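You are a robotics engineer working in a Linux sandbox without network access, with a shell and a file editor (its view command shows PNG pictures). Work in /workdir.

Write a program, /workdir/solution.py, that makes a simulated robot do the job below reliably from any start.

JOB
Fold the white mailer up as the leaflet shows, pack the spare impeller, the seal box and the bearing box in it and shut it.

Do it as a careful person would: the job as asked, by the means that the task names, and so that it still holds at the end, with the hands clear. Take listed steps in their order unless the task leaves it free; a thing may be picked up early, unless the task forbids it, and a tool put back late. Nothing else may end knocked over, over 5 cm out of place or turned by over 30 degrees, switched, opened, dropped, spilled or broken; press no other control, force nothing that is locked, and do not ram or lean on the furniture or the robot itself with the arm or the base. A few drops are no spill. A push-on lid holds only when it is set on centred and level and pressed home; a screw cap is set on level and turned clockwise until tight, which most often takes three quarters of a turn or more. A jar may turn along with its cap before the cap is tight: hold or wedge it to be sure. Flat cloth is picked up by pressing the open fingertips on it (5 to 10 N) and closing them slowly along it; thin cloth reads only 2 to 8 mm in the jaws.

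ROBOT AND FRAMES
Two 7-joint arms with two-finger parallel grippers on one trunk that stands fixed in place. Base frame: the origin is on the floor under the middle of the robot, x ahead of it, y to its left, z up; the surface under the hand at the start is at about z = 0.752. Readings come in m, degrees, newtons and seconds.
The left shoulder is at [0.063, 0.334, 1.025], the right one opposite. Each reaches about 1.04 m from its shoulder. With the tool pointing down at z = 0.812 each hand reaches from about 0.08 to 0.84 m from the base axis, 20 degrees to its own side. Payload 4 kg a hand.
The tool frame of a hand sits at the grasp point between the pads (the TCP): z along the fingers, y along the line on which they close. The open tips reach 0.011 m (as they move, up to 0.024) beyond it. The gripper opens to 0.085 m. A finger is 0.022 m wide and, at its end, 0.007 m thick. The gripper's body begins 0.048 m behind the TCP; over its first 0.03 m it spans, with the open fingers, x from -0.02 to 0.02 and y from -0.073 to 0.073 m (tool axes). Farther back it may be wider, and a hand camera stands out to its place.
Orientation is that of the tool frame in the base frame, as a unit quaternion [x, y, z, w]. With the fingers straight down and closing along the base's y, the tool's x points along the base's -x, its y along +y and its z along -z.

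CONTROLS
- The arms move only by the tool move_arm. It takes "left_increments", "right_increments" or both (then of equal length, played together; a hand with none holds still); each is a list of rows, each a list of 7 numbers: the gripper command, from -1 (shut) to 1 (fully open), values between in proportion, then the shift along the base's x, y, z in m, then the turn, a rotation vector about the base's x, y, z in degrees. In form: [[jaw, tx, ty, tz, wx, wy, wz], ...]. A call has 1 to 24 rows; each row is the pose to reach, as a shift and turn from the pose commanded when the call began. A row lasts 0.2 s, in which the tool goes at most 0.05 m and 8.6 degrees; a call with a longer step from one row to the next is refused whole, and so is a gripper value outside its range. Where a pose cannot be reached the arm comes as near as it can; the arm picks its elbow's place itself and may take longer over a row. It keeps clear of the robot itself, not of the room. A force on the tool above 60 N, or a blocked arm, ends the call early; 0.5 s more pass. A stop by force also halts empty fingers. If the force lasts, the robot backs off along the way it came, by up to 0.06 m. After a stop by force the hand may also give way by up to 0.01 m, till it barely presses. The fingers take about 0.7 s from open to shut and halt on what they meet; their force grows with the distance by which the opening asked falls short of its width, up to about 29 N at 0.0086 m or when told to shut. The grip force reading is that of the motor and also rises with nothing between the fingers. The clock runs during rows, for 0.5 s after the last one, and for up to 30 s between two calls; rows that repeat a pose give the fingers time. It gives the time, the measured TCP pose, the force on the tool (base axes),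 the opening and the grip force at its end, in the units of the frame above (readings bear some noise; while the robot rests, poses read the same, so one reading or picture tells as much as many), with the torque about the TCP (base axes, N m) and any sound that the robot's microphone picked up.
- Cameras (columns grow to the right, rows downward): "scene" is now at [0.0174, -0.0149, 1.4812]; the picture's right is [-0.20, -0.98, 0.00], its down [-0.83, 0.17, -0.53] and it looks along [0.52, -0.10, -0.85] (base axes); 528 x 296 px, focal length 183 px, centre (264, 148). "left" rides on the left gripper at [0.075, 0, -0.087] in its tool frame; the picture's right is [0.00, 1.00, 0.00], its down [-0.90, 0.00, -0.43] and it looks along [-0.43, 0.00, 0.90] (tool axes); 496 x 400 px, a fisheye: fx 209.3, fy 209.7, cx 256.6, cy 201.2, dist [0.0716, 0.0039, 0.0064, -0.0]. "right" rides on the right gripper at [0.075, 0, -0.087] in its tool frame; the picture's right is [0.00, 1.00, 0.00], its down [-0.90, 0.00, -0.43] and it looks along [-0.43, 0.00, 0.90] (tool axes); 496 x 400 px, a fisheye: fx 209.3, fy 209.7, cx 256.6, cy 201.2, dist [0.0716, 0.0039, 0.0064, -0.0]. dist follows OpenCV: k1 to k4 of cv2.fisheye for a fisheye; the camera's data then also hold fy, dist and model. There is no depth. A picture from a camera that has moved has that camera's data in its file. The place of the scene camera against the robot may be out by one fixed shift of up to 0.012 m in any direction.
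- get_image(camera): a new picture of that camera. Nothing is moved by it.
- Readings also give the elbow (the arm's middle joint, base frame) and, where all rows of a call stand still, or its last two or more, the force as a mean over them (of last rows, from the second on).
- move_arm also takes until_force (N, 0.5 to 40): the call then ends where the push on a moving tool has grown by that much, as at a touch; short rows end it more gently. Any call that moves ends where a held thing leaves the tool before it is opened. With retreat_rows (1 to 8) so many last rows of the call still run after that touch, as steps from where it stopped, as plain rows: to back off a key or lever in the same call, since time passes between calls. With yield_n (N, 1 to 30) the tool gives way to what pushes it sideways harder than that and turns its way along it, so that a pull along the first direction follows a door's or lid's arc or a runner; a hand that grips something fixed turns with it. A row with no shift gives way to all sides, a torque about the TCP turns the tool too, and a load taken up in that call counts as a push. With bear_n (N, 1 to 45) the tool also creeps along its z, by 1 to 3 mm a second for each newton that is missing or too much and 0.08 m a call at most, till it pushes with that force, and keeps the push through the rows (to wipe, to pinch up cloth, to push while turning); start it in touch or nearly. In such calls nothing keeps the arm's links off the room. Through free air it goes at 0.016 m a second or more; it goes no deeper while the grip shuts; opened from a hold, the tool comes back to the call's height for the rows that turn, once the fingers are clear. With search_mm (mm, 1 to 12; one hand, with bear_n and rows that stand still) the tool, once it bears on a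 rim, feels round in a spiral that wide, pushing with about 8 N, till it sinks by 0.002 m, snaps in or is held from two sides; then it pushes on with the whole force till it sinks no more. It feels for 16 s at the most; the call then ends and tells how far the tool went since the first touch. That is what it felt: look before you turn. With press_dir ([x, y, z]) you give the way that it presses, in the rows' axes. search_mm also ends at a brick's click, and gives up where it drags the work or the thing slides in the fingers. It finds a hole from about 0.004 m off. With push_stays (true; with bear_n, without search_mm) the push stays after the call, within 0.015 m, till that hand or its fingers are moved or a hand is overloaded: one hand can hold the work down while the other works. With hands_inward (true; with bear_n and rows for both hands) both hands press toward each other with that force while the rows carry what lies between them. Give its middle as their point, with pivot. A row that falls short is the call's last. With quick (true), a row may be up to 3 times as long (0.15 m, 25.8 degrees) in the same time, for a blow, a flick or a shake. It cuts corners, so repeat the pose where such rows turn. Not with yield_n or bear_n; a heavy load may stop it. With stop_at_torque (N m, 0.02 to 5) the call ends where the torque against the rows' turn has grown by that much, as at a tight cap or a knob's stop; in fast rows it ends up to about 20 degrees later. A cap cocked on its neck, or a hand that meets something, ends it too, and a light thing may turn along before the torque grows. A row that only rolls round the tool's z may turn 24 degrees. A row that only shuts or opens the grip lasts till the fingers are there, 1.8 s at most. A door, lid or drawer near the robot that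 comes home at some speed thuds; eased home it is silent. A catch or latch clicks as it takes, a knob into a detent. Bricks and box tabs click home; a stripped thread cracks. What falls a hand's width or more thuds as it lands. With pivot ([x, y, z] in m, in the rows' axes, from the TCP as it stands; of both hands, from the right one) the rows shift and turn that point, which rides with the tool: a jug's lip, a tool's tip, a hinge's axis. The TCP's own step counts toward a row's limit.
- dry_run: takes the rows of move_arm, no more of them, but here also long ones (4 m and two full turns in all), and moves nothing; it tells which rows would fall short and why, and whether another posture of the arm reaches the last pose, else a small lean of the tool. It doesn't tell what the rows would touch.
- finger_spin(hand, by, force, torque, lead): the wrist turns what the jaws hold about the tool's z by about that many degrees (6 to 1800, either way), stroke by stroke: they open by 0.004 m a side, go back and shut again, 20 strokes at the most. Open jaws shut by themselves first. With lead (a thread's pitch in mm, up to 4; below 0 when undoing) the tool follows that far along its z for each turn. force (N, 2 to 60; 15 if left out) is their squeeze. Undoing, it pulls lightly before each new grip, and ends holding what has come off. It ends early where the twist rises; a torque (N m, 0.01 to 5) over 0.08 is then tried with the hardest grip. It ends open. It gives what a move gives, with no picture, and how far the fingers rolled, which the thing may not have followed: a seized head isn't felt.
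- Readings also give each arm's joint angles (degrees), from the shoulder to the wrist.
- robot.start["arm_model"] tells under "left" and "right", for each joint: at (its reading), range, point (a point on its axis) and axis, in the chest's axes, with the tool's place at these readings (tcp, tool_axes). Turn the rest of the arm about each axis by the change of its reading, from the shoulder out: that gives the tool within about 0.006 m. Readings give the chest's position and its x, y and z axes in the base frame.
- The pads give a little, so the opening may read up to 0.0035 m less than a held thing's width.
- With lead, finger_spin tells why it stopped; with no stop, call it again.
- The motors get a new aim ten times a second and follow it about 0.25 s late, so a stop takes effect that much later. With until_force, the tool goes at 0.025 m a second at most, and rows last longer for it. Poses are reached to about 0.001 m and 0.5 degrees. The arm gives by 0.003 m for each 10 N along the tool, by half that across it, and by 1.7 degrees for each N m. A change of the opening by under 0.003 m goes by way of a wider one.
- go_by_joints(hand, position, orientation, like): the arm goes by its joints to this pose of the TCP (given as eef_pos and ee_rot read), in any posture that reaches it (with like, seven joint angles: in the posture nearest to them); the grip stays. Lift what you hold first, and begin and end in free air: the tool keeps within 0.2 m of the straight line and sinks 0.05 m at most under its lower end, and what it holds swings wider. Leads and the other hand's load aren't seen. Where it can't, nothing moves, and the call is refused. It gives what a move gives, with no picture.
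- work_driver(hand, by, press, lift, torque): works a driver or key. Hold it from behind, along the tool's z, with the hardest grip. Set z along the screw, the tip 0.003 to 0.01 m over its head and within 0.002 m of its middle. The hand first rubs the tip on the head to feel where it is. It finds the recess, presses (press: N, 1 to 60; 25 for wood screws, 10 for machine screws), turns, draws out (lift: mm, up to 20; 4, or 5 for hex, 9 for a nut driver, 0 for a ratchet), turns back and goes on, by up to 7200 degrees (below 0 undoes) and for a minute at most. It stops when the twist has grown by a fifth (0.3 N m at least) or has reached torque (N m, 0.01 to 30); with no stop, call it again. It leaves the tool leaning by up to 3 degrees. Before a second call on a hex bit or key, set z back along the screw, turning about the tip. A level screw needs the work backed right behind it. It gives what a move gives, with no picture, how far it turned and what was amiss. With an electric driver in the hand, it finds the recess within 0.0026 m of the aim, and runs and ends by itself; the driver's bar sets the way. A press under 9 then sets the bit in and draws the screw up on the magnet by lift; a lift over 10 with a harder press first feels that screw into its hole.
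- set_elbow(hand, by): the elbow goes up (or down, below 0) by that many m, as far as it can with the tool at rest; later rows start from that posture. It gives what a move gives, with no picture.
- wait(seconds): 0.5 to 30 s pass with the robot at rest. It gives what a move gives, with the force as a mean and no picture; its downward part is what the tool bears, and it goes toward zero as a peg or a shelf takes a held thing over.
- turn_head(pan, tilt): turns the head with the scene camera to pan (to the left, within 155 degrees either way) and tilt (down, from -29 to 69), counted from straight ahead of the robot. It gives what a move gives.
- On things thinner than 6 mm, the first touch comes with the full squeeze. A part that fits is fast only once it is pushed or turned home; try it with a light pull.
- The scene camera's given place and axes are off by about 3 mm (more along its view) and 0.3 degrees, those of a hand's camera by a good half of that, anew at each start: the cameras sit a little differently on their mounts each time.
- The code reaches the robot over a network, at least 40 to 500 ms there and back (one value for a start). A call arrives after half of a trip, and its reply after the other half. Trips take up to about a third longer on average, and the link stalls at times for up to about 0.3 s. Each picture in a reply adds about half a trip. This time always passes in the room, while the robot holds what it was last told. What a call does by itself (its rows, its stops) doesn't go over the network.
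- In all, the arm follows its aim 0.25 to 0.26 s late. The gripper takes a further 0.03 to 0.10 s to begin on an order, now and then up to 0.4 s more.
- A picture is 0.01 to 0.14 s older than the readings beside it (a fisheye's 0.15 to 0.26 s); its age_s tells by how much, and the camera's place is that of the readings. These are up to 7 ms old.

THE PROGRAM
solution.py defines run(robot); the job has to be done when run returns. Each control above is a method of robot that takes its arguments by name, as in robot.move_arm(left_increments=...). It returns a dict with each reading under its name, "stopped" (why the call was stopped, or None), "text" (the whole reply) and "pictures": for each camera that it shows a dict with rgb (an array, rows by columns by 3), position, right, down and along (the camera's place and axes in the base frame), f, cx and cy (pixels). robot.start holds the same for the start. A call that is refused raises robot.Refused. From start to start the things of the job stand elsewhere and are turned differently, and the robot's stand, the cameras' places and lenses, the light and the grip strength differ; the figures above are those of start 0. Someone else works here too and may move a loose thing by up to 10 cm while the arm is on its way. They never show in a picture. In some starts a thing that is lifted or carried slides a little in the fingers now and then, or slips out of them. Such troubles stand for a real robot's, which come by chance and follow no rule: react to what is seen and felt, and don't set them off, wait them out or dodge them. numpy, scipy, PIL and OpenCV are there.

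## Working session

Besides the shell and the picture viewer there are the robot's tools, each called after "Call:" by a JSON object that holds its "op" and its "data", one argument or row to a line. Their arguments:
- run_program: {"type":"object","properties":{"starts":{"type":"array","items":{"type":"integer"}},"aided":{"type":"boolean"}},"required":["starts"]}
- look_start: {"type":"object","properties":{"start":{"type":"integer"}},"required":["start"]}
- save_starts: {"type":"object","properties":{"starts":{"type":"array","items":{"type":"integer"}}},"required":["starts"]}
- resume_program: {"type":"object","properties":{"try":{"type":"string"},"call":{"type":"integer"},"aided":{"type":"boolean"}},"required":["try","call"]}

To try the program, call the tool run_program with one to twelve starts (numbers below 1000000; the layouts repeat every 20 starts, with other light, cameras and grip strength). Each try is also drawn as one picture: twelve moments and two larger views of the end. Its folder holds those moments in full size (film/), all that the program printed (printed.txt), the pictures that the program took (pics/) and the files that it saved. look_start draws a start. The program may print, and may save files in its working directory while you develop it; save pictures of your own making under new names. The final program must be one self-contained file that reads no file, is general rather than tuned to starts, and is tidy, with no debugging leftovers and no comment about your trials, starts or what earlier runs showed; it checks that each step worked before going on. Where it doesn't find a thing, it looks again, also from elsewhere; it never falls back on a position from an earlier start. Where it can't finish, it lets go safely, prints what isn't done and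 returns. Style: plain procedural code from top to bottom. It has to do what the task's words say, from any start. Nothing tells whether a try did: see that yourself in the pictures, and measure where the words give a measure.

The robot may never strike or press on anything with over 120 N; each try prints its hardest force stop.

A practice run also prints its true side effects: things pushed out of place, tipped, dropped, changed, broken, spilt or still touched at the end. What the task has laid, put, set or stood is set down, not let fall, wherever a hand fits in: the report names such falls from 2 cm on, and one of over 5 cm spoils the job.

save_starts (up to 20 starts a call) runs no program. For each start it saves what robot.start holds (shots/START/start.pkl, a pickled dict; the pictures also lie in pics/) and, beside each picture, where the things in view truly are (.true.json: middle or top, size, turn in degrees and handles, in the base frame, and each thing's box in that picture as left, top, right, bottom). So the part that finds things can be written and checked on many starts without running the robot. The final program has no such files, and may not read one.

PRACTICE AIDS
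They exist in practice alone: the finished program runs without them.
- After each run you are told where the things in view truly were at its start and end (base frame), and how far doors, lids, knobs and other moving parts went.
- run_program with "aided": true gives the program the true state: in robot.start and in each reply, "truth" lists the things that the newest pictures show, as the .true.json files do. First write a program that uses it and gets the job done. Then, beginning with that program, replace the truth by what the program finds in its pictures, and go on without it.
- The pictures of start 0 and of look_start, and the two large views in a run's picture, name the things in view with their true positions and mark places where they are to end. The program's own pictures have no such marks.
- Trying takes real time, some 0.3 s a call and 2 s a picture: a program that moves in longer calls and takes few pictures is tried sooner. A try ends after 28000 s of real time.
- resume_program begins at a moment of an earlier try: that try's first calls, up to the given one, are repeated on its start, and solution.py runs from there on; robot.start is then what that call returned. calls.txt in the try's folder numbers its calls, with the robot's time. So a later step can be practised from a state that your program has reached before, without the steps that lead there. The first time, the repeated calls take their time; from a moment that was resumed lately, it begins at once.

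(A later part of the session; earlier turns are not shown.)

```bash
def press(hand, newtons, height):
    """Hold the work down with a hand until that hand next moves."""
    move_one(hand, state[hand], hold=3, bear_n=newtons, press_dir=list(DOWN), push_stays=True)
    if abs(tips_at(hand)[2] - height) > 8:
        raise Trouble("the holding hand did not land on the card")


def release(hand, by=(0, 0, 35)):
    move_one(hand, shifted(hand, by))
    state[hand] = measured(hand, state[hand][6])
    state["adrift"].discard(hand)


def pinch(hand, q):
    move_one(hand, q, hold=3)
    if not 1.0 < opening(hand) < 6.5:
        raise Trouble("the fingers missed the card")


EOF
cat > e_look.py <<'EOF'
# ---------------------------------------------------------------- finding things

def lookout(s):
    return pose((240 * s, 70, 180))


def look_around(width=270):
    """Pictures of the whole table from all three cameras."""
    for s in (-1, 1):
        settle_arm(hands_of(s)[0], pose((width * s, 0, 260), place=(430, 0, -90)))
    move(left=shifted("left", (0, 0, 0), 0), right=shifted("right", (0, 0, 0), 0), hold=2)
    return [see(camera) for camera in ("scene", *HANDS)]


def fit_mailer(views, place, folds, extra=None):
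    spread = {"x": 20, "y": 20, "yaw": 8, **dict.fromkeys(folds, 5), **(extra or {})}
    return fit(views, mailer_shape, {**folds, **dict(zip(("x", "y", "yaw"), place))}, spread)


def survey():
    """Find the mat and the blank, and calibrate the hand cameras on the blank."""
    state["reading"] = state["robot"].turn_head(pan=0, tilt=58)
    for width in (270, 380, 200):
        views = look_around(width)
        state["mat"] = measure_mat(views)
        place = search_mailer(views[0], {}, range(-180, 180, 4))
        values, count, share = fit_mailer(views[1:], place, {})
        if count > 150 and share > 0.3:
            break
    else:
        raise Trouble("the mailer was not found")
    middle = to_base((0, 60), place)
    over = (min(middle[0], 560), middle[1], -90)
    close = []
    for v, roll in ((40, 0), (-60, 180)):
        move(left=pose((-150, v, 150), roll=roll, place=over), right=pose((150, v, 150), roll=-roll, place=over))
        close += [see(hand) for hand in HANDS]
    mounts = {(hand, k): 1.5 if k < 3 else 0.2 for hand in HANDS for k in range(6)}
    values, count, share = fit_mailer(views[1:] + close, place, {}, mounts)
    if share < 0.85:
        raise Trouble("the mailer did not lie still")
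    state["mounts"] = {hand: np.array([values[hand, k] for k in range(6)]) for hand in HANDS}
    state["box"] = np.array([values["x"], values["y"], values["yaw"]])
    state["mat"] = measure_mat(views[1:])
    move(left=pose((-200, 0, 150), place=over), right=pose((200, 0, 150), place=over))


def locate(views):
    """Measure the mailer's place and folds in pictures; where it has been moved, search for it."""
    values, count, share = fit_mailer(views, state["box"], state["folds"])
    if share < 0.7 or count < 60:
        yaws = state["box"][2] + (np.arange(-60, 61, 4) if state["folds"] else np.arange(-180, 180, 4))
        place = search_mailer(see("scene"), state["folds"], yaws)
        values, count, share = max((values, count, share), fit_mailer(views, place, state["folds"]), key=lambda r: r[1])
    if share < 0.5 or count < 40:
        raise Trouble("the mailer is not as expected")
    state["box"] = np.array([values["x"], values["y"], wrap(values["yaw"] + 90) - 90])
    return values


def look():
    """Take both hands to their lookouts beside the mailer and locate it."""
    move(left=lookout(-1), right=lookout(1))
    for s in (-1, 1):
        settle_arm(hands_of(s)[0], lookout(s))
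    return locate([see(hand) for hand in HANDS])


def on_mat(margin):
    front, right, left = state["mat"]
    x, y = GRID[..., 0], GRID[..., 1]
    return (x > front + margin) & (x < front + 490 - margin) & (y > right + margin) & (y < left - margin)


def find_parts(names):
    """The rough places of parts on the table."""
    for width in (270, 400, 170):
        views = look_around(width)
        found = {name: search_part(views, name, on_mat(12)) for name in names}
        state["parts"].update({name: np.r_[place, 0] for name, (score, place) in found.items() if score > 0.1})
        names = [name for name, (score, _) in found.items() if score <= 0.1]
        if not names:
            return
    raise Trouble("not found: " + ", ".join(names))


EOF
cat > f_parts.py <<'EOF'
# ---------------------------------------------------------------- handling the parts

def roll_for(hand, yaw):
    """The roll nearest to the robot's front, within the wrist's range, that lines the jaws up with yaw."""
    return (yaw + 90) % 180 if hand == "left" else -((-yaw - 90) % 180)


def part_pose(place, height, gap, lean=0, squeeze=0):
    """The jaws across a part at (x, y, roll), the lowest corner of the tips at a height."""
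    q = pose((0, 0, height), (0, -lean), 0, gap, DOWN, (place[0], place[1], place[2] - 90))
    q[:2] += turned((0, (PART_HEIGHT / 2 - 4) * np.tan(np.radians(lean))), place[2] - 90)
    q[:3] += attitude(q).apply([0, 0, tip_length(gap - squeeze) - tip_length(gap)])
    q[6] -= squeeze
    return q


def best_grip(hand, name, lengthwise):
    """The roll and width with which the fingers come down farthest from the other parts."""
    place = state["parts"][name]
    if name == "spare impeller":
        ways = [(yaw, 56) for yaw in range(-90, 90, 30)]
    else:
        ways = [(place[2], PARTS[name][0]), (place[2] + 90, PARTS[name][1])]
    if lengthwise:
        ways = [way for way in ways if way[1] == PARTS[name][0]]
    others = [other[:2] for key, other in state["parts"].items() if key != name]

    def merit(way):
        fingers = to_base([(side * (way[1] / 2 + 12), v) for side in (-1, 1) for v in (-11, 11)], (*place[:2], way[0]))
        room = min([np.linalg.norm(fingers - other, axis=1).min() for other in others] + [55])
        return room - 0.03 * abs(abs(roll_for(hand, way[0])) - 45)

    yaw, width = max(ways, key=merit)
    return roll_for(hand, yaw), width


def sight_part(hand, name):
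    """Hover over a part until a close picture shows it under the hand."""
    for _ in range(4):
        place = state["parts"][name]
        move_one(hand, part_pose((*place[:2], state[hand][5]), 70, 76))
        view = see(hand)
        score, near = search_part([view], name, on_mat(12) & (np.linalg.norm(GRID - place[:2], axis=-1) < 150))
        if score < 0.1:
            break
        exact = measure_part(view, name, near)
        state["parts"][name] = np.r_[near, 0] if exact is None else exact
        if exact is not None and np.linalg.norm(exact[:2] - place[:2]) < 30:
            return
    raise Trouble(f"the {name} is not where it was seen")


def pick(name, lean=0, lengthwise=False):
    """Grip a part and lift it a little. Gives the hand, the grip's width and its height on the part."""
    place = state["parts"][name]
    hand = "left" if place[1] > state["box"][1] else "right"
    move_one(hand, part_pose((*place[:2], state[hand][5]), 130, 76))
    sight_part(hand, name)
    roll, width = best_grip(hand, name, lengthwise)
    if abs(roll - state[hand][5]) > 10:
        move_one(hand, part_pose((*state["parts"][name][:2], roll), 70, 76))
        sight_part(hand, name)
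    at = (*state["parts"][name][:2], roll)
    blank = np.zeros(GRID.shape[:2], np.uint8)
    draw_blank(blank, lambda p: map_pixels(to_base(p)))
    beside_card = not state["folds"] and blank[np.linalg.norm(GRID - at[:2], axis=-1) < width / 2 + 22].any()
    height = 4.0 if beside_card else 1.5
    move_one(hand, [part_pose(at, rise, width + 16, lean) for rise in (45, 26)])
    if not move_one(hand, part_pose(at, height, width + 16, lean), step=5, until_force=8):
        raise Trouble(f"a finger came down on the {name}")
    move_one(hand, [part_pose(at, height, width, lean, squeeze) for squeeze in (-6, 2, 12)], hold=3)
    move_one(hand, part_pose(at, height + 9, width, lean, 12), step=5, carrying=True)
    check_grip(hand, name, width)
    return hand, width, height


def check_grip(hand, name, width):
    if abs(opening(hand) - width) > 7:
        raise Trouble(f"the {name} is not in the fingers")


def set_down(hand, name, at, height, width, lean, spare):
    """Lower a held part until it stands, then open the jaws by spare."""
    check_grip(hand, name, width)
    move_one(hand, part_pose(at, height - 1, width, lean, 12), step=5, until_force=6, carrying=True)
    if tips_at(hand)[2] > height + 12 + 11 * sind(lean):
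        raise Trouble(f"the {name} came down on something")
    move_one(hand, part_pose(at, height + 0.5, width + spare, lean), hold=3)


def park(name, spot):
    """Carry a part low over the table to a free spot."""
    hand, width, height = pick(name)
    at = (*spot, state[hand][5])
    move_one(hand, shifted(hand, (0, 0, 11)), carrying=True)
    move_one(hand, part_pose(at, height + 20, width, 0, 12), step=30, carrying=True)
    set_down(hand, name, at, height, width, 0, 16)
    state["parts"][name] = np.r_[spot, state["parts"][name][2]]
    move_one(hand, [part_pose(at, rise, width + 16) for rise in (10, 130)])


def clear_the_way(route):
    """Move those parts aside that lie where the blank or the hands will pass."""
    busy = np.zeros(GRID.shape[:2], np.uint8)
    for a, b in zip(route, route[1:]):
        for place in np.linspace(a, b, 25):
            draw_blank(busy, lambda p: map_pixels(to_base(p, place)))
    for area in (mirrored([(290, -20), (290, 5)]), mirrored([(180, -90), (180, 260)])):
        cv2.fillPoly(busy, [np.int32(map_pixels(to_base(area, route[-1])))], 1)
    room = cv2.distanceTransform(1 - busy, cv2.DIST_L2, 5) * CELL
    for _ in range(8):
        apart = {name: np.linalg.norm(GRID - place[:2], axis=-1) for name, place in state["parts"].items()}
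        cells = {name: np.unravel_index(np.argmin(apart[name]), room.shape) for name in PARTS}
        crowding = {name: min(apart[other][cells[name]] for other in PARTS if other != name) for name in PARTS}
        in_the_way = [name for name in PARTS if room[cells[name]] < 55] or [name for name in PARTS if crowding[name] < 90]
        if not in_the_way:
            return
        name = max(in_the_way, key=lambda name: room[cells[name]])
        free = on_mat(55) & (room > 80) & (GRID[..., 0] < 680)
        for other in PARTS:
            free &= (apart[other] > 115) | (other == name)
        if not free.any():
            raise Trouble(f"no free spot for the {name}")
        try:
            park(name, GRID[free][np.argmin(apart[name][free])])
        except Trouble as trouble:
            recover(trouble)
            find_parts(list(PARTS))
    raise Trouble("the parts could not be moved aside")


# For each part: where it is set down in the box, the hand's lean, and the u that it is then slid to.
PACKING = {"spare impeller": ((-14, 18), 18, -48), "seal box": ((14, -21), 0, 48), "bearing box": ((17, 25), 20, None)}


def pack(name):
    """Set a part down on the box's floor and slide it to its side."""
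    (u, v), lean, end = PACKING[name]
    hand, width, height = pick(name, lean, lengthwise=True)
    s = 1 if hand == "right" else -1
    roll = state["box"][2] + 90

    def at(u):
        return (*to_base((u, v)), roll)

    def held(u, rise):
        return part_pose(at(u), height + rise, width, lean, 12)

    move_one(hand, shifted(hand, (0, 0, 11)), carrying=True)
    move_one(hand, [held(215 * s, 20), held(185 * s, 92), held(u, 92), held(u, 86)], step=35, carrying=True)
    set_down(hand, name, at(u), height + 2 * HALF, width, lean, 8)
    move_one(hand, part_pose(at(u), 30, width + 8, lean), step=10)
    if end is not None:
        back = -np.sign(end) * (width / 2 + 7)
        move_one(hand, part_pose(at(u), 30, 0, lean), hold=3)
        move_one(hand, [part_pose(at(u + back * 1.15), rise, 0, lean) for rise in (30, 12, 4.5)], step=12)
        move_one(hand, part_pose(at(end + back), 4.5, 0, lean), step=5)
        move_one(hand, [part_pose(at(end + back * 1.15), rise, 0, lean) for rise in (5, 30)])
    move_one(hand, [part_pose(at(0), 110, state[hand][6], lean), part_pose(at(150 * s), 150, 0, lean), lookout(s)])
    del state["parts"][name]


EOF
cat > g_fold.py <<'EOF'
# ---------------------------------------------------------------- folding

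def route_to_work():
    """Places of the blank from where it lies to where it is folded, a quarter turn apart at most."""
    front, right, left = state["mat"]
    goal = np.array([front + (160 if front < 335 else 92), np.clip(0, right + 480, left - 480), -90])
    turn = wrap(state["box"][2] + 90)
    state["box"][2] = turn - 90
    if abs(turn) < 100:
        return [state["box"].copy(), goal]
    return [state["box"].copy(), np.array([front + 150, goal[1], turn / 2 - 90]), goal]


def slide_blank(goal):
    """Slide the blank along the table with a fingertip in each of two opposite corners."""
    start = state["box"].copy()
    ways = [(a, b) for a in (1, -1) for b in (1, -1)]
    a, b = max(ways, key=lambda way: min(turned((145 * way[0], 64 * way[1]), yaw)[1]
                                         for yaw in np.linspace(start[2], goal[2], 5)))
    rolls = {"left": -180 * np.floor((min(start[2], goal[2]) + 95) / 180),
             "right": -180 * np.ceil((max(start[2], goal[2]) + 85) / 180)}

    def cage(play, height, place=None):
        return {hand: pose((s * a * (145 + play), s * b * (64.5 + play), height), roll=rolls[hand], place=place)
                for hand, s in zip(HANDS, (1, -1))}

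    for _ in range(3):
        start = state["box"].copy()
        move(**cage(7, 110))
        locate([see(hand) for hand in HANDS])
        state["box"][2] = start[2] + wrap(state["box"][2] - start[2])
        if np.linalg.norm(state["box"] - start) < 10:
            break
    start = state["box"].copy()
    move(**cage(7, 25))
    move(**cage(7, -1), step=5)
    if max(tips_at(hand)[2] for hand in HANDS) > 5:
        raise Trouble("a finger did not reach the table")
    move(**cage(0.5, -1), step=4)
    path = [cage(0.5, -1, place) for place in np.linspace(start, goal, 2 + int(np.abs((goal - start) / (10, 10, 3)).max()))]
    move(**{hand: [poses[hand] for poses in path] for hand in HANDS}, step=15)
    state["box"] = np.array(goal)
    move(**cage(5, 3))
    move(**cage(5, 130))


def fold_front():
    """Prise the front wall up by its edge and bend it well past upright, so that it stays."""
    def at(angle, r=60):
        over = np.clip((angle - 54) / 60, 0, 1)
        point = (-25 - 25 * over, -WALL_V - r * cosd(angle), HALF + r * sind(angle))
        return on_panel(point, (0, sind(angle), cosd(angle)), (-20 * over, -10 * over))

    def edge(v, z):
        return pose((-25, v, z), against=(0, 1, 0))

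    move(left=[edge(-131, z) for z in (120, 50, 25, 12, 8, 6)],
         right=[pose((15, 38, 120), (25, 20)), *landing((15, 38, 5), (25, 20))])
    press("right", 32, 8)
    move(left=edge(-128, -2), step=5)
    inward = dict(bear_n=15, press_dir=direction((0, 1, 0)).tolist())
    move(left=state["left"], hold=3, **inward)
    move(left=[shifted("left", (0, 74.6 * (1 - cosd(a)), 74.6 * sind(a))) for a in range(3, 55, 3)], **inward)
    move(left=[at(62, 70), at(70, 66)] + [at(a) for a in range(80, 136, 9)])
    move(left=[at(a) for a in (140, 144, 148, 152)], step=4)
    pause(18)
    move(left=[at(a) for a in range(140, 69, -10)])
    release("right")
    move(left=[shifted("left", (0, 0, 80)), lookout(-1)], right=[shifted("right", (20, 10, 80)), lookout(1)])
    state["folds"]["front"] = 90


def fold_back():
    """Crease the back wall by tipping the floor up, then get under the lid and bend the wall over."""
    def handle(angle, gap, r=45):
        lean = 0.45 * angle
        point = (45, WALL_V * (1 - 2 * cosd(angle)) + r * sind(lean), HALF + 2 * WALL_V * sind(angle) + r * cosd(lean))
        return pose(point, (10, lean), -90, gap)

    def at(angle, u, r, lean):
        return on_panel((u, WALL_V + r * cosd(angle), HALF + r * sind(angle)), (0, -sind(angle), cosd(angle)), lean, -15)

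    def beneath(angle, lean):
        q = pose((78, WALL_V + 208 * cosd(angle), HALF + 208 * sind(angle)), lean, -15)
        normal = direction((0, -sind(angle), cosd(angle)))
        local = np.clip(4 * attitude(q).inv().apply(normal), -1, 1)
        q[:3] -= attitude(q).apply([11 * local[0], 7 * local[1], -20]) + HALF * normal
        return q

    move(right=[handle(0, 40, 130), handle(0, 40, 70), handle(0, 40)],
         left=[pose((-60, 105, 130), (-25, 15), 90), *landing((-60, 105, 6), (-25, 15), 90)])
    press("left", 22, 8)
    pinch("right", handle(0, 0))
    move(right=[handle(a, 0) for a in range(6, 67, 6)], hold=2)
    move(right=[handle(a, 0) for a in range(58, 29, -7)])
    release("left", (-15, 10, 35))
    move(left=[shifted("left", (-40, 0, 70)), pose((-130, 40, 150), (-30, 0), 45)])
    move(right=[handle(a, 0) for a in range(21, -1, -7)], left=pose((-100, 0, 130), (-25, -10)))
    move(left=[pose((-55, -10, 100), (-25, -10)), *landing((-55, -10, 6), (-25, -10))])
    press("left", 20, 8)
    move(right=handle(0, 30), hold=2)
    move(right=[handle(0, 30, 110), pose((200, 100, 130), (35, 0), -45), pose((200, 250, 70), (52, 0), -15),
                pose((125, 250, 20), (52, 0), -15)])
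    move(right=[pose((85, 252, 16), (52, 0), -15), pose((64, 254, 22), (52, 0), -15)], step=25)
    move(right=[beneath(20, (52, 0)), beneath(30, (52, 2)), beneath(40, (52, 4))], step=30)
    rise = [beneath(52, (52, 6)), beneath(65, (52, 10)), beneath(76, (52, 12)),
            at(88, 55, 200, (50, 14)), at(100, 55, 198, (50, 16))]
    move(right=rise, step=30)
    move(right=rise[-2::-1], step=30)
    release("left")
    move(left=[pose((-65, -15, 110), (-30, 0), against=DOWN), pose((-150, -20, 100), (-45, 0), against=DOWN),
               *landing((-150, -20, 8), (-45, 0))])
    press("left", 20, 10)
    move(right=rise + [at(112, 55, 192, (48, 20)), at(126, 50, 180, (35, 24))], step=30)
    down = [at(127, 40, 140, (15, 24)), at(128, 30, 100, (5, 22)), at(129, 30, 62, (0, 20)), at(135, 30, 62, (0, 15))]
    move(right=down[:3], step=30)
    move(right=down[3:] + [at(a, 30, 62, (0, 10)) for a in (143, 148, 152)], step=4)
    pause(18)
    move(right=down[::-1] + [at(123, 50, 180, (35, 24)), at(110, 55, 192, (48, 20)),
                             at(95, 55, 198, (50, 16)), at(75, 55, 200, (50, 14))])
    release("left", (-20, 0, 35))
    move(right=[shifted("right", (90, 10, 20)), lookout(1)], left=[pose((-230, -20, 130), (-25, 0)), lookout(-1)])
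    state["folds"].update(front=82, back=88)


def fold_ears(s):
    """Swing the two ears of one side in, well past square, with the other hand on the floor."""
    pusher, holder = hands_of(s)
    lean = (-8 * s, -8)

    def beside(u, v, z, tilt=54):
        return pose((u * s, v, z), (tilt * s, 0), -10 * s)

    def ear(end, angle):
        away = -10 * np.clip((angle - 90) / 50, 0, 1) * (end > 0)
        point = (s * (90 + 33 * cosd(angle)), end * (WALL_V - 33 * sind(angle)), 17)
        return on_panel(point, (-s * sind(angle), -end * cosd(angle), 0), (54 * s, away), -10 * s)

    way_in = [pose((-200 * s, -25, 180), (-20 * s, -10)), pose((-90 * s, -25, 170), (-20 * s, -10)),
              pose((-10 * s, -12, 120), lean)]
    move_pair(s, [beside(240, 70, 160, 20), beside(230, 70, 120, 40), beside(190, 90, 40)],
              way_in + landing((0, -5, 6), lean))
    press(holder, 20, 6)
    for end in (1, -1):
        swing = [*range(-30, 91, 15), *np.linspace(100, 163 + 3 * end, 7)]
        move_one(pusher, [beside(180, 92 * end, 25), beside(125, 92 * end, 18)] + [ear(end, a) for a in swing], hold=12)
        move_one(pusher, [ear(end, a) for a in range(145, 64, -20)] + [beside(175, 20 * end, 25)])
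    move_one(pusher, beside(220, -25, 120, 30))
    release(holder)
    move_one(holder, way_in[::-1])
    state["folds"].update({("back ear", s): 88, ("front ear", s): 88, "back": 80})


def fold_side(s):
    """Raise a side wall, roll its inner wall over the ears and press the tab home."""
    pusher, holder = hands_of(s)

    def grip(gap, z=45):
        return pose((-s * (25 + 0.3 * (z - 45)), -WALL_V, z), (-28 * s, 0), 90 * s, gap)

    def behind(u, v):
        return pose((u * s, v, 105), (50 * s, 10), -10 * s, against=(0, -1, 0))

    def low(u, z):
        return pose((u * s, -8, z), (52 * s, 0), -12 * s)

    def raising(angle, lean):
        point = (s * (WALL_U + 130 * cosd(angle)), -8, HALF + 130 * sind(angle))
        normal = (-s * sind(angle), 0, cosd(angle))
        return on_panel(point, normal, (s * lean, -6 * angle / 90), -12 * s * (lean / 52) ** 2)

    def rolling(angle, lean, gap=None):
        across = np.array([cosd(lean), -sind(lean)])
        finger = np.array([WALL_U - 7 * sind(angle / 2) - 50 * sind(angle) + HALF * cosd(angle),
                           RIM + 7 * cosd(angle / 2) + 50 * cosd(angle) + HALF * sind(angle)])
        finger += 7 * np.clip((105 - angle) / 30, 0, 1) * across
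        gap = gap or (96.5 - finger[0]) / across[0]
        u, z = finger + across * gap / 2
        return pose((s * u, -8, z), (s * lean, -7), 0, gap)

    def closing(u, z, lean):
        across = np.array([cosd(lean), -sind(lean)])
        gap = (95.5 - u - 40 * sind(lean)) / across[0]
        u, z = np.array([u, z]) + across * gap / 2
        return pose((s * u, -8, z), (s * lean, -7), 0, gap)

    def astride(z, gap, v=-8):
        return pose((90 * s, v, z), (0, -7), 0, gap)

    move_pair(s, pose((240 * s, -20, 150), (30 * s, 0), -12 * s),
              [pose((-220 * s, -50, 180), (-15 * s, 0), 20 * s), pose((-90 * s, -60, 170), (-25 * s, 0), 60 * s, 30),
               grip(45, 130), grip(45, 70), grip(45)])
    pinch(holder, grip(0))
    if ("outer", -s) not in state["folds"]:
        move_one(pusher, [behind(220, 60), behind(170, 110), behind(110, 105), behind(105, 60)])
        move_one(pusher, behind(105, 38), step=6, hold=5)
        move_one(pusher, [behind(105, 70), behind(220, 75)])
    move_one(pusher, [low(300, 70), low(290, 25)])
    move_one(holder, swung(grip(0), (-s * WALL_U, 0, 0), (0, -s, 0), 10), turn=4)
    move_one(pusher, [low(245, 16), low(222, 16)], step=25)
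    move_pair(s, low(222, 35), grip(0), turn=4)
    move_one(pusher, [raising(*way) for way in ((30, 52), (45, 50), (60, 45), (70, 40), (80, 35), (90, 30))], step=30)
    move_one(pusher, [rolling(*way) for way in ((20, 28, 15), (45, 25, 45), (70, 20, 62), (90, 18), (110, 14),
                                                (135, 8), (150, 2))], step=15)
    clicks = state["clicks"]
    for way in ((66, 27, -3), (70, 26, -8), (73, 27, -10), (76, 29, -10), (80, 31, -10), (84, 33, -8), (87, 33, 0)):
        move_one(pusher, closing(*way), step=10)
    move_one(pusher, astride(32, 7), hold=2)
    move_one(pusher, astride(14, 7), step=3)
    move_one(pusher, astride(20, 30), hold=3)
    move_one(pusher, [astride(110, 30, -16), astride(110, 0, -16), astride(90, 0, -5)], hold=2)
    move_one(pusher, pose((88 * s, -5, 72), (0, -7), against=DOWN), step=3, hold=2)
    move_one(pusher, [astride(110, 0, -16), pose((200 * s, -40, 170), (15 * s, -7))])
    move_one(holder, grip(30), hold=2)
    move_one(holder, [grip(30, 130), pose((-200 * s, -60, 170), (-25 * s, 0), 30 * s)])
    if state["clicks"] == clicks:
        raise Trouble("the side wall's tab did not click home")
    state["folds"].update({("outer", s): 90, ("top", s): 84, ("inner", s): 96, "front": 90, "back": 90})


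def fold_wing(s):
    """Swing a wing of the lid in, well past square, with the other hand on the tuck."""
    pusher, holder = hands_of(s)

    def grip(gap, z=212):
        return pose((20 * s, WALL_V, z), (-25 * s, 0), 90 * s, gap)

    def beside(u, v, z, tilt=54):
        return pose((u * s, v, z), (tilt * s, 0), -10 * s)

    def wing(angle):
        point = (s * (81.5 + 45 * cosd(angle)), WALL_V - 45 * sind(angle), 122)
        lean = (54 * s, -8 * np.clip((angle - 90) / 50, 0, 1))
        return on_panel(point, (-s * sind(angle), -cosd(angle), 0), lean, -10 * s)

    move_pair(s, [beside(240, 60, 170, 20), beside(240, 60, 160, 40), beside(200, 100, 130)],
              [pose((-200 * s, 20, 290), (-15 * s, 0), 10 * s), pose((-60 * s, 20, 290), (-25 * s, 0), 45 * s, 30),
               grip(55, 275), grip(55)])
    pinch(holder, grip(0))
    swing = [*range(-20, 91, 11), *np.linspace(100, 160, 7)]
    move_one(pusher, [beside(130, 95, 122)] + [wing(a) for a in swing], hold=12)
    move_one(pusher, [wing(a) for a in range(145, 74, -14)] + [beside(190, 0, 130)])
    move_one(holder, grip(40), hold=2)
    move_pair(s, beside(240, 0, 200, 30), [grip(40, 285), pose((-220 * s, 20, 280), (-20 * s, 0), 30 * s)])
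    state["folds"]["wing", s] = 89


def apex(lid):
    """Where the tuck's crease is (v, z) when the lid stands so many degrees above shut."""
    return np.array([WALL_V - LID * cosd(lid), RIM + LID * sind(lid)])


def hold_rim():
    """Pin the box down by its left wall."""
    def rim(u, z, roll=270):
        return pose((u, 0, z), (-22, 0), roll, 60)

    move(left=[rim(-220, 200, 150), rim(-170, 200)] + [rim(-99, z) for z in (130, 100, 88, 83)])
    press("left", 25, 77)


def crease_tuck():
    """Pinch the tuck and turn it forward while the lid leans back."""
    def grip(lid, tuck, gap, r=36):
        u = 5 + (r - 36) / 4
        q = swung(pose((0, 0, 0), (14, 0), -90, gap), (0, 0, 0), (1, 0, 0), 90 - lid + tuck)
        q[:3] = to_base((u, *(apex(lid) + r * np.array([-cosd(lid - tuck), sind(lid - tuck)]))))
        return q

    move(right=[pose((200, 50, 295), (14, 0), -45, 50), grip(90, 0, 50, 120), grip(90, 0, 50, 100), grip(90, 0, 50)])
    pinch("right", grip(90, 0, 0))
    move(right=[grip(*way, 0) for way in ((97, 25), (108, 55), (120, 85), (128, 105), (132, 115))], turn=6, hold=10)
    move(right=[grip(120, 90, 0), grip(105, 68, 0)], turn=6)
    move(right=grip(105, 68, 40), hold=2)
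    move(right=[grip(105, 68, 40, 100), pose((20, 0, 280), (8, -10), -90, 70)])
    state["folds"].update(back=82, lid=-7, tuck=56)


def shut_lid():
    """Bring the lid down with the jaws astride the tuck's crease, then push it home."""
    def jaws(middle, gap, lean):
        return pose((10, middle[0], middle[1] + 1.5), (8, lean), -90, gap)

    def astride(lid, tuck, gap, lean=0, r=None, back=0, off=0):
        along = np.array([-cosd(lid - tuck), sind(lid - tuck)])
        tuck_out = np.array([along[1], -along[0]])
        lid_out = np.array([sind(lid), cosd(lid)])
        across = np.array([cosd(lean), -sind(lean)])
        finger = (HALF + off) * tuck_out + 7 * np.clip(0.5 + 3 * tuck_out @ across, 0, 1) * (across + along)
        r = r or (HALF - (finger + gap * across) @ lid_out) / (along @ lid_out)
        return jaws(apex(lid) + (back, 0) + finger + r * along + across * gap / 2, gap, lean)

    def on_lid(lid, r, gap, lean=0):
        finger = (WALL_V - r * cosd(lid) + HALF * sind(lid), RIM + r * sind(lid) + HALF * cosd(lid))
        return jaws(finger - np.array([cosd(lean), -sind(lean)]) * gap / 2, gap, lean)

    move(right=[pose((10, 80, 270), (8, 0), -90, 70), pose((10, 120, 245), (8, 0), -90, 70)])
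    move(right=[astride(105, 56, 70, 0, 35, 10, 20), astride(105, 56, 70, 0, 35, 10), astride(98, 66, 70, 0, 35, 10),
                astride(90, 80, 70, 0, 35, 8), astride(82, 94, 60, 0, 35, 5), astride(75, 103, 52, 0, 36, 3),
                astride(67, 110, 44, 0, 38, 1)], step=8, hold=2)
    move(right=[astride(lid, tuck, 44, lean) for lid, tuck, lean in (
        (58, 115, -4), (50, 119, -7), (44, 120, -10), (38, 119, -12), (32, 116, -12), (26, 112, -11),
        (20, 107, -10), (15, 103, -8))], step=6)
    move(right=[on_lid(14, 58, 60, -8), on_lid(12, 64, 66, -4), on_lid(10, 70, 66), on_lid(2, 75, 66),
                on_lid(-6, 75, 66)], step=4, hold=5)
    move(right=shifted("right", (0, 0, 60)))
    state["folds"].update(back=91, lid=91, tuck=88)


EOF
cat > h_main.py <<'EOF'
# ---------------------------------------------------------------- the job

def recover(trouble):
    """Let go and draw both hands back along their own axes, then up."""
    print("trouble:", trouble)
    raise trouble


def lay_out():
    find_parts(list(PARTS))
    route = route_to_work()
    clear_the_way(route)
    for goal in route[1:]:
        slide_blank(goal)
    look()


def run(robot):
    state.clear()
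    state.update(robot=robot, reading=robot.start, adrift=set(HANDS), clicks=0, mounts={}, folds={}, parts={},
                 box=np.array([450.0, 0.0, -90.0]))
    for hand in HANDS:
        state[hand] = measured(hand, min(opening(hand), 85))
    survey()
    lay_out()
    fold_front()
    look()
    fold_back()
    look()
    for s in (1, -1):
        fold_ears(s)
    for s in (1, -1):
        look()
        fold_side(s)
    look()
    for name in PACKING:
        pack(name)
    look()
    for s in (1, -1):
        fold_wing(s)
    look()
    hold_rim()
    crease_tuck()
    shut_lid()
    release("left", (-15, 0, 35))
    look()
EOF
cat > ../dev/dbg.py <<'EOF'


# ======== development only
import sys as _sys, pickle as _pk, traceback as _tb, builtins as _b
def _log(*a):
    with open("log.txt", "a") as f: f.write(" ".join(str(x) for x in a) + "\n")
def print(*a): _log("PRINT", *a); _b.print(*a)
def _fm(v, k=0): return "(" + ",".join("%.*f" % (k, x) for x in v) + ")"
_D = dict(n=0, T={}, last={}, call=0)
def _where():
    f = _sys._getframe(2); names = []
    while f:
        if f.f_code.co_name not in ("send", "move", "move_one", "move_pair", "call", "run", "_run", "wrapped", "<lambda>", "see", "settle_arm", "press", "pinch", "release", "pause", "<listcomp>") and f.f_globals is globals(): names.append("%s:%d" % (f.f_code.co_name, f.f_lineno))
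        f = f.f_back
    return names[0] if names else "run"
class _Robot:
    def __init__(s, r): s.r = r; s.start = r.start; s.Refused = r.Refused
    def __getattr__(s, name):
        def call(**k):
            w = _where()
            try: r = getattr(s.r, name)(**k)
            except s.r.Refused as e: _log("REFUSED", w, name, e); raise
            _D["call"] += 1
            T = {t["name"].replace("white mailer ", ""): t for t in (r.get("truth") or [])}
            if name == "get_image":
                _D["n"] += 1
                _pk.dump(dict(r["pictures"][k["camera"]], truth=r.get("truth"), state={a: b for a, b in state.items() if a in ("box", "folds", "mounts", "parts", "mat")}), open("%03d_%s_%s.pkl" % (_D["n"], w.split(":")[0].replace("_", ""), k["camera"]), "wb"))
            line = "#%d %.0fs %s %s" % (_D["call"], r.get("t", 0), w, {"move_arm": "", "go_by_joints": "J"}.get(name, name))
            if name != "get_image":
                old = state.get("reading"); state["reading"] = r
                for h in HANDS:
                    if h + "_increments" in k or k.get("hand") == h or np.linalg.norm(force(h)) > 3:
                        line += " %s%sF%s" % (h[0].upper(), _fm(tips_at(h)), _fm(force(h))) + ("g%.1f" % opening(h) if opening(h) > 0.5 else "")
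                with open("joints.txt", "a") as f: f.write("%d %s %s %s\n" % (_D["call"], w, _fm(r["left_joint angles"]), _fm(r["right_joint angles"])))
                state["reading"] = old
            ch = ""
            for n, t in sorted(T.items()):
                if "now" in t: v = "%.0f" % (t["now"] + 1e-3); key = "".join(x[0] for x in n.split()) if n != "lid" else n; v = "0" if v == "-0" else v; sh = v
                elif "centre" in t and n in ("white mailer", *PARTS):
                    key = n.split()[-1][:3] if n in ("white mailer", "spare impeller") else n[:3]; v = str(t["centre"]) + str(t["yaw"]) + str(t.get("tilt"))
                    sh = _fm(to_box(np.array(t["centre"]) * 1000)) + "y%.0f" % wrap(t["yaw"] - state["box"][2]) + ("t%.0f" % t["tilt"] if t.get("tilt") else "")
                else: continue
                if _D["last"].get(key, "0") != v: ch += " %s=%s" % (key, sh)
                _D["last"][key] = v
            _D["T"].update(T)
            ex = [l for l in r["text"].split("\n") if l and not l.startswith(("t:", "left", "right", "chest", "head", "stops so far", "stopped"))] if name != "get_image" else []
            _log(line + (" |" + ch if ch else "") + (" TEXT " + str(ex) if ex else "") + (" STOP " + r["stopped"] if r.get("stopped") else ""))
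            return r
        return call
_fit_mailer = fit_mailer
def fit_mailer(*a, **k):
    v, c, s = r = _fit_mailer(*a, **k); t = _D["T"].get("white mailer")
    _log("   FIT", _fm([v["x"], v["y"], v["yaw"]], 1), ("err" + _fm([v["x"] - t["centre"][0] * 1000, v["y"] - t["centre"][1] * 1000, wrap(v["yaw"] - t["yaw"])], 1)) if t else "", c, "%.2f" % s,
         " ".join("%s=%.0f" % (n if isinstance(n, str) else ("r" if n[1] > 0 else "l") + n[0].replace(" ", ""), v[n]) for n in a[2]))
    return r
def _mark(f):
    def wrapped(*a, **k):
        _log("== %s%s @%d" % (f.__name__, a if len(str(a)) < 30 else "", _D["call"]), " ".join("%s=%s" % kv for kv in _D["last"].items() if len(kv[1]) < 5 and kv[1] != "0"))
        _pk.dump({a: b for a, b in state.items() if a not in ("robot", "reading")}, open("state_%d.pk" % _D["call"], "wb"))
        return f(*a, **k)
    return wrapped
for _n in "survey lay_out park slide_blank fold_front fold_back fold_ears fold_side pack fold_wing hold_rim crease_tuck shut_lid".split():
    if _n in globals(): globals()[_n] = _mark(globals()[_n])
_run = run
def run(robot):
    try:
        if "_resume" in globals():
            state.clear(); state.update(_pk.loads(_STATE), robot=_Robot(robot), reading=robot.start); _D["call"] = _CALL; _resume()
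        else: _run(_Robot(robot))
    except Exception: _log("CRASH", _tb.format_exc()[-900:])
    _log("== END", " ".join("%s=%s" % kv for kv in _D["last"].items() if len(kv[1]) < 5 and kv[1] != "0"))
EOF
cat > ../dev/build.sh <<'EOF'
#!/bin/bash
# build.sh [final | TRY CALL 'python body']
cd /workdir; cat src/[a-h]_*.py > solution.py
[ "$1" = final ] && exit
cat dev/dbg.py >> solution.py
if [ -n "$1" ]; then python3 - "$@" >> solution.py <<'EOP'
import sys,textwrap
print("_STATE=%r\n_CALL=%s\ndef _resume():\n%s"%(open("runs/%s/state_%s.pk"%(sys.argv[1],sys.argv[2]),"rb").read(),sys.argv[2],textwrap.indent(sys.argv[3],"    ")))
EOP
fi
python3 -c "import ast;ast.parse(open('solution.py').read())"
EOF
chmod +x ../dev/build.sh; cd ..; dev/build.sh; cat > /tmp/c.py <<'EOF'
import sys; sys.path.insert(0,'/workdir/dev')
from v import *
exec(open('/workdir/src/e_look.py').read())
state['box']=np.array([450.,0,-90])
for s in (6,8,10,17):
    V=[load(f) for f in sorted(glob.glob(f'/workdir/runs/039_start{s}/0*.pkl'))]
    T=[tr(v) for v in V if tr(v) is not None][0]
    state['mounts']={}; t=time.time(); p=search_mailer(V[0],{},range(-180,180,4)); print(s,p-T,time.time()-t, fit_mailer(V[1:3],p,{})[1:])
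    r,c,sh=fit_mailer(V[1:7],p,{},{(h,k):1.5 if k<3 else 0.2 for h in HANDS for k in range(6)}); print('cal',np.array([r['x'],r['y'],r['yaw']])-T,c,round(sh,2))
    state['mounts']={h:np.array([r[h,k] for k in range(6)]) for h in HANDS}
    state['mat']=measure_mat(V[1:3]); print(state['mat'],measure_mat(V[:3]))
    for n,v in zip(PARTS,V[7:]):
        T=tr(v,n); sc,p=search_part(V[:3],n,on_mat(12)); sc2,p2=search_part([v],n,on_mat(12)&(np.linalg.norm(GRID-p,axis=-1)<150))
        f=search_part(V[:3],n,on_mat(12)&(np.linalg.norm(GRID-p,axis=-1)>60))[0]
        q=measure_part(v,n,p2); print('  ',n,round(sc,2),'2nd',round(f,2),p-T[:2],round(sc2,2),p2-T[:2],None if q is None else (q[:2]-T[:2],round(wrap(q[2]-T[2],180 if n=='seal box' else 90),1)))
EOF
python3 /tmp/c.py
```

```text
6 [4. 1. 2.] 0.6975564956665039 (735, 0.9245283018867925)
cal [-0.25  0.17  0.4 ] 2049 0.98
(np.float64(288.0), np.float64(-732.0), np.float64(592.0)) (np.float64(284.0), np.float64(-744.0), np.float64(596.0))
   spare impeller 0.82 2nd 0.0 [-3. -3.] 0.95 [-3.  1.] (array([-0.37,  0.46]), np.float64(14.8))
   seal box 0.54 2nd 0.01 [0. 8.] 0.49 [ 4. -4.] (array([-0.03,  1.62]), np.float64(-0.4))
   bearing box 0.56 2nd 0.01 [-4. -1.] 0.6 [ 0. -1.] (array([-0.29,  0.83]), np.float64(0.1))
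8 [16. 11. -1.] 0.6816365718841553 (620, 0.8769448373408769)
cal [-0.47 -0.72  0.04] 1855 0.97
(np.float64(336.0), np.float64(-632.0), np.float64(692.0)) (np.float64(336.0), np.float64(-632.0), np.float64(700.0))
   spare impeller 0.82 2nd 0.0 [-4. -3.] 0.95 [-4.  1.] (array([-0.1 , -0.02]), np.float64(18.5))
   seal box 0.53 2nd 0.0 [2. 9.] 0.49 [-2. -3.] (array([-1.24, -0.23]), np.float64(-0.1))
   bearing box 0.62 2nd 0.0 [-1.  2.] 0.57 [-1. -2.] (array([-0.92, -0.95]), np.float64(-0.1))
10 [16. -1.  1.] 0.681351900100708 (686, 0.7939814814814815)
cal [0.09 0.12 0.34] 2174 0.99
(np.float64(236.0), np.float64(-580.0), np.float64(740.0)) (np.float64(236.0), np.float64(-592.0), np.float64(748.0))
   spare impeller 0.74 2nd 0.0 [-1. -3.] 0.96 [-5.  1.] (array([-0.87,  0.83]), np.float64(-29.0))
   seal box 0.52 2nd 0.03 [8. 7.] 0.47 [ 4. -5.] (array([-0.45,  1.7 ]), np.float64(-0.7))
   bearing box 0.71 2nd 0.01 [-5. 13.] 0.59 [-1.  1.] (array([-0.54,  2.07]), np.float64(0.3))
17 [13.  4.  0.] 0.6725711822509766 (466, 0.7858347386172007)
cal [ 0.95 -0.22  0.58] 1775 0.97
(np.float64(436.0), np.float64(-584.0), np.float64(744.0)) (np.float64(436.0), np.float64(-584.0), np.float64(760.0))
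   spare impeller 0.79 2nd 0.0 [-4. -5.] 0.91 [-4. -1.] (array([1.22, 0.42]), np.float64(-39.3))
   seal box 0.58 2nd 0.0 [-3. 14.] 0.47 [-3.  6.] (array([0.59, 0.94]), np.float64(0.1))
   bearing box 0.73 2nd 0.0 [-8.  2.] 0.62 [ 0. -2.] (array([ 1.38, -0.59]), np.float64(0.2))
```

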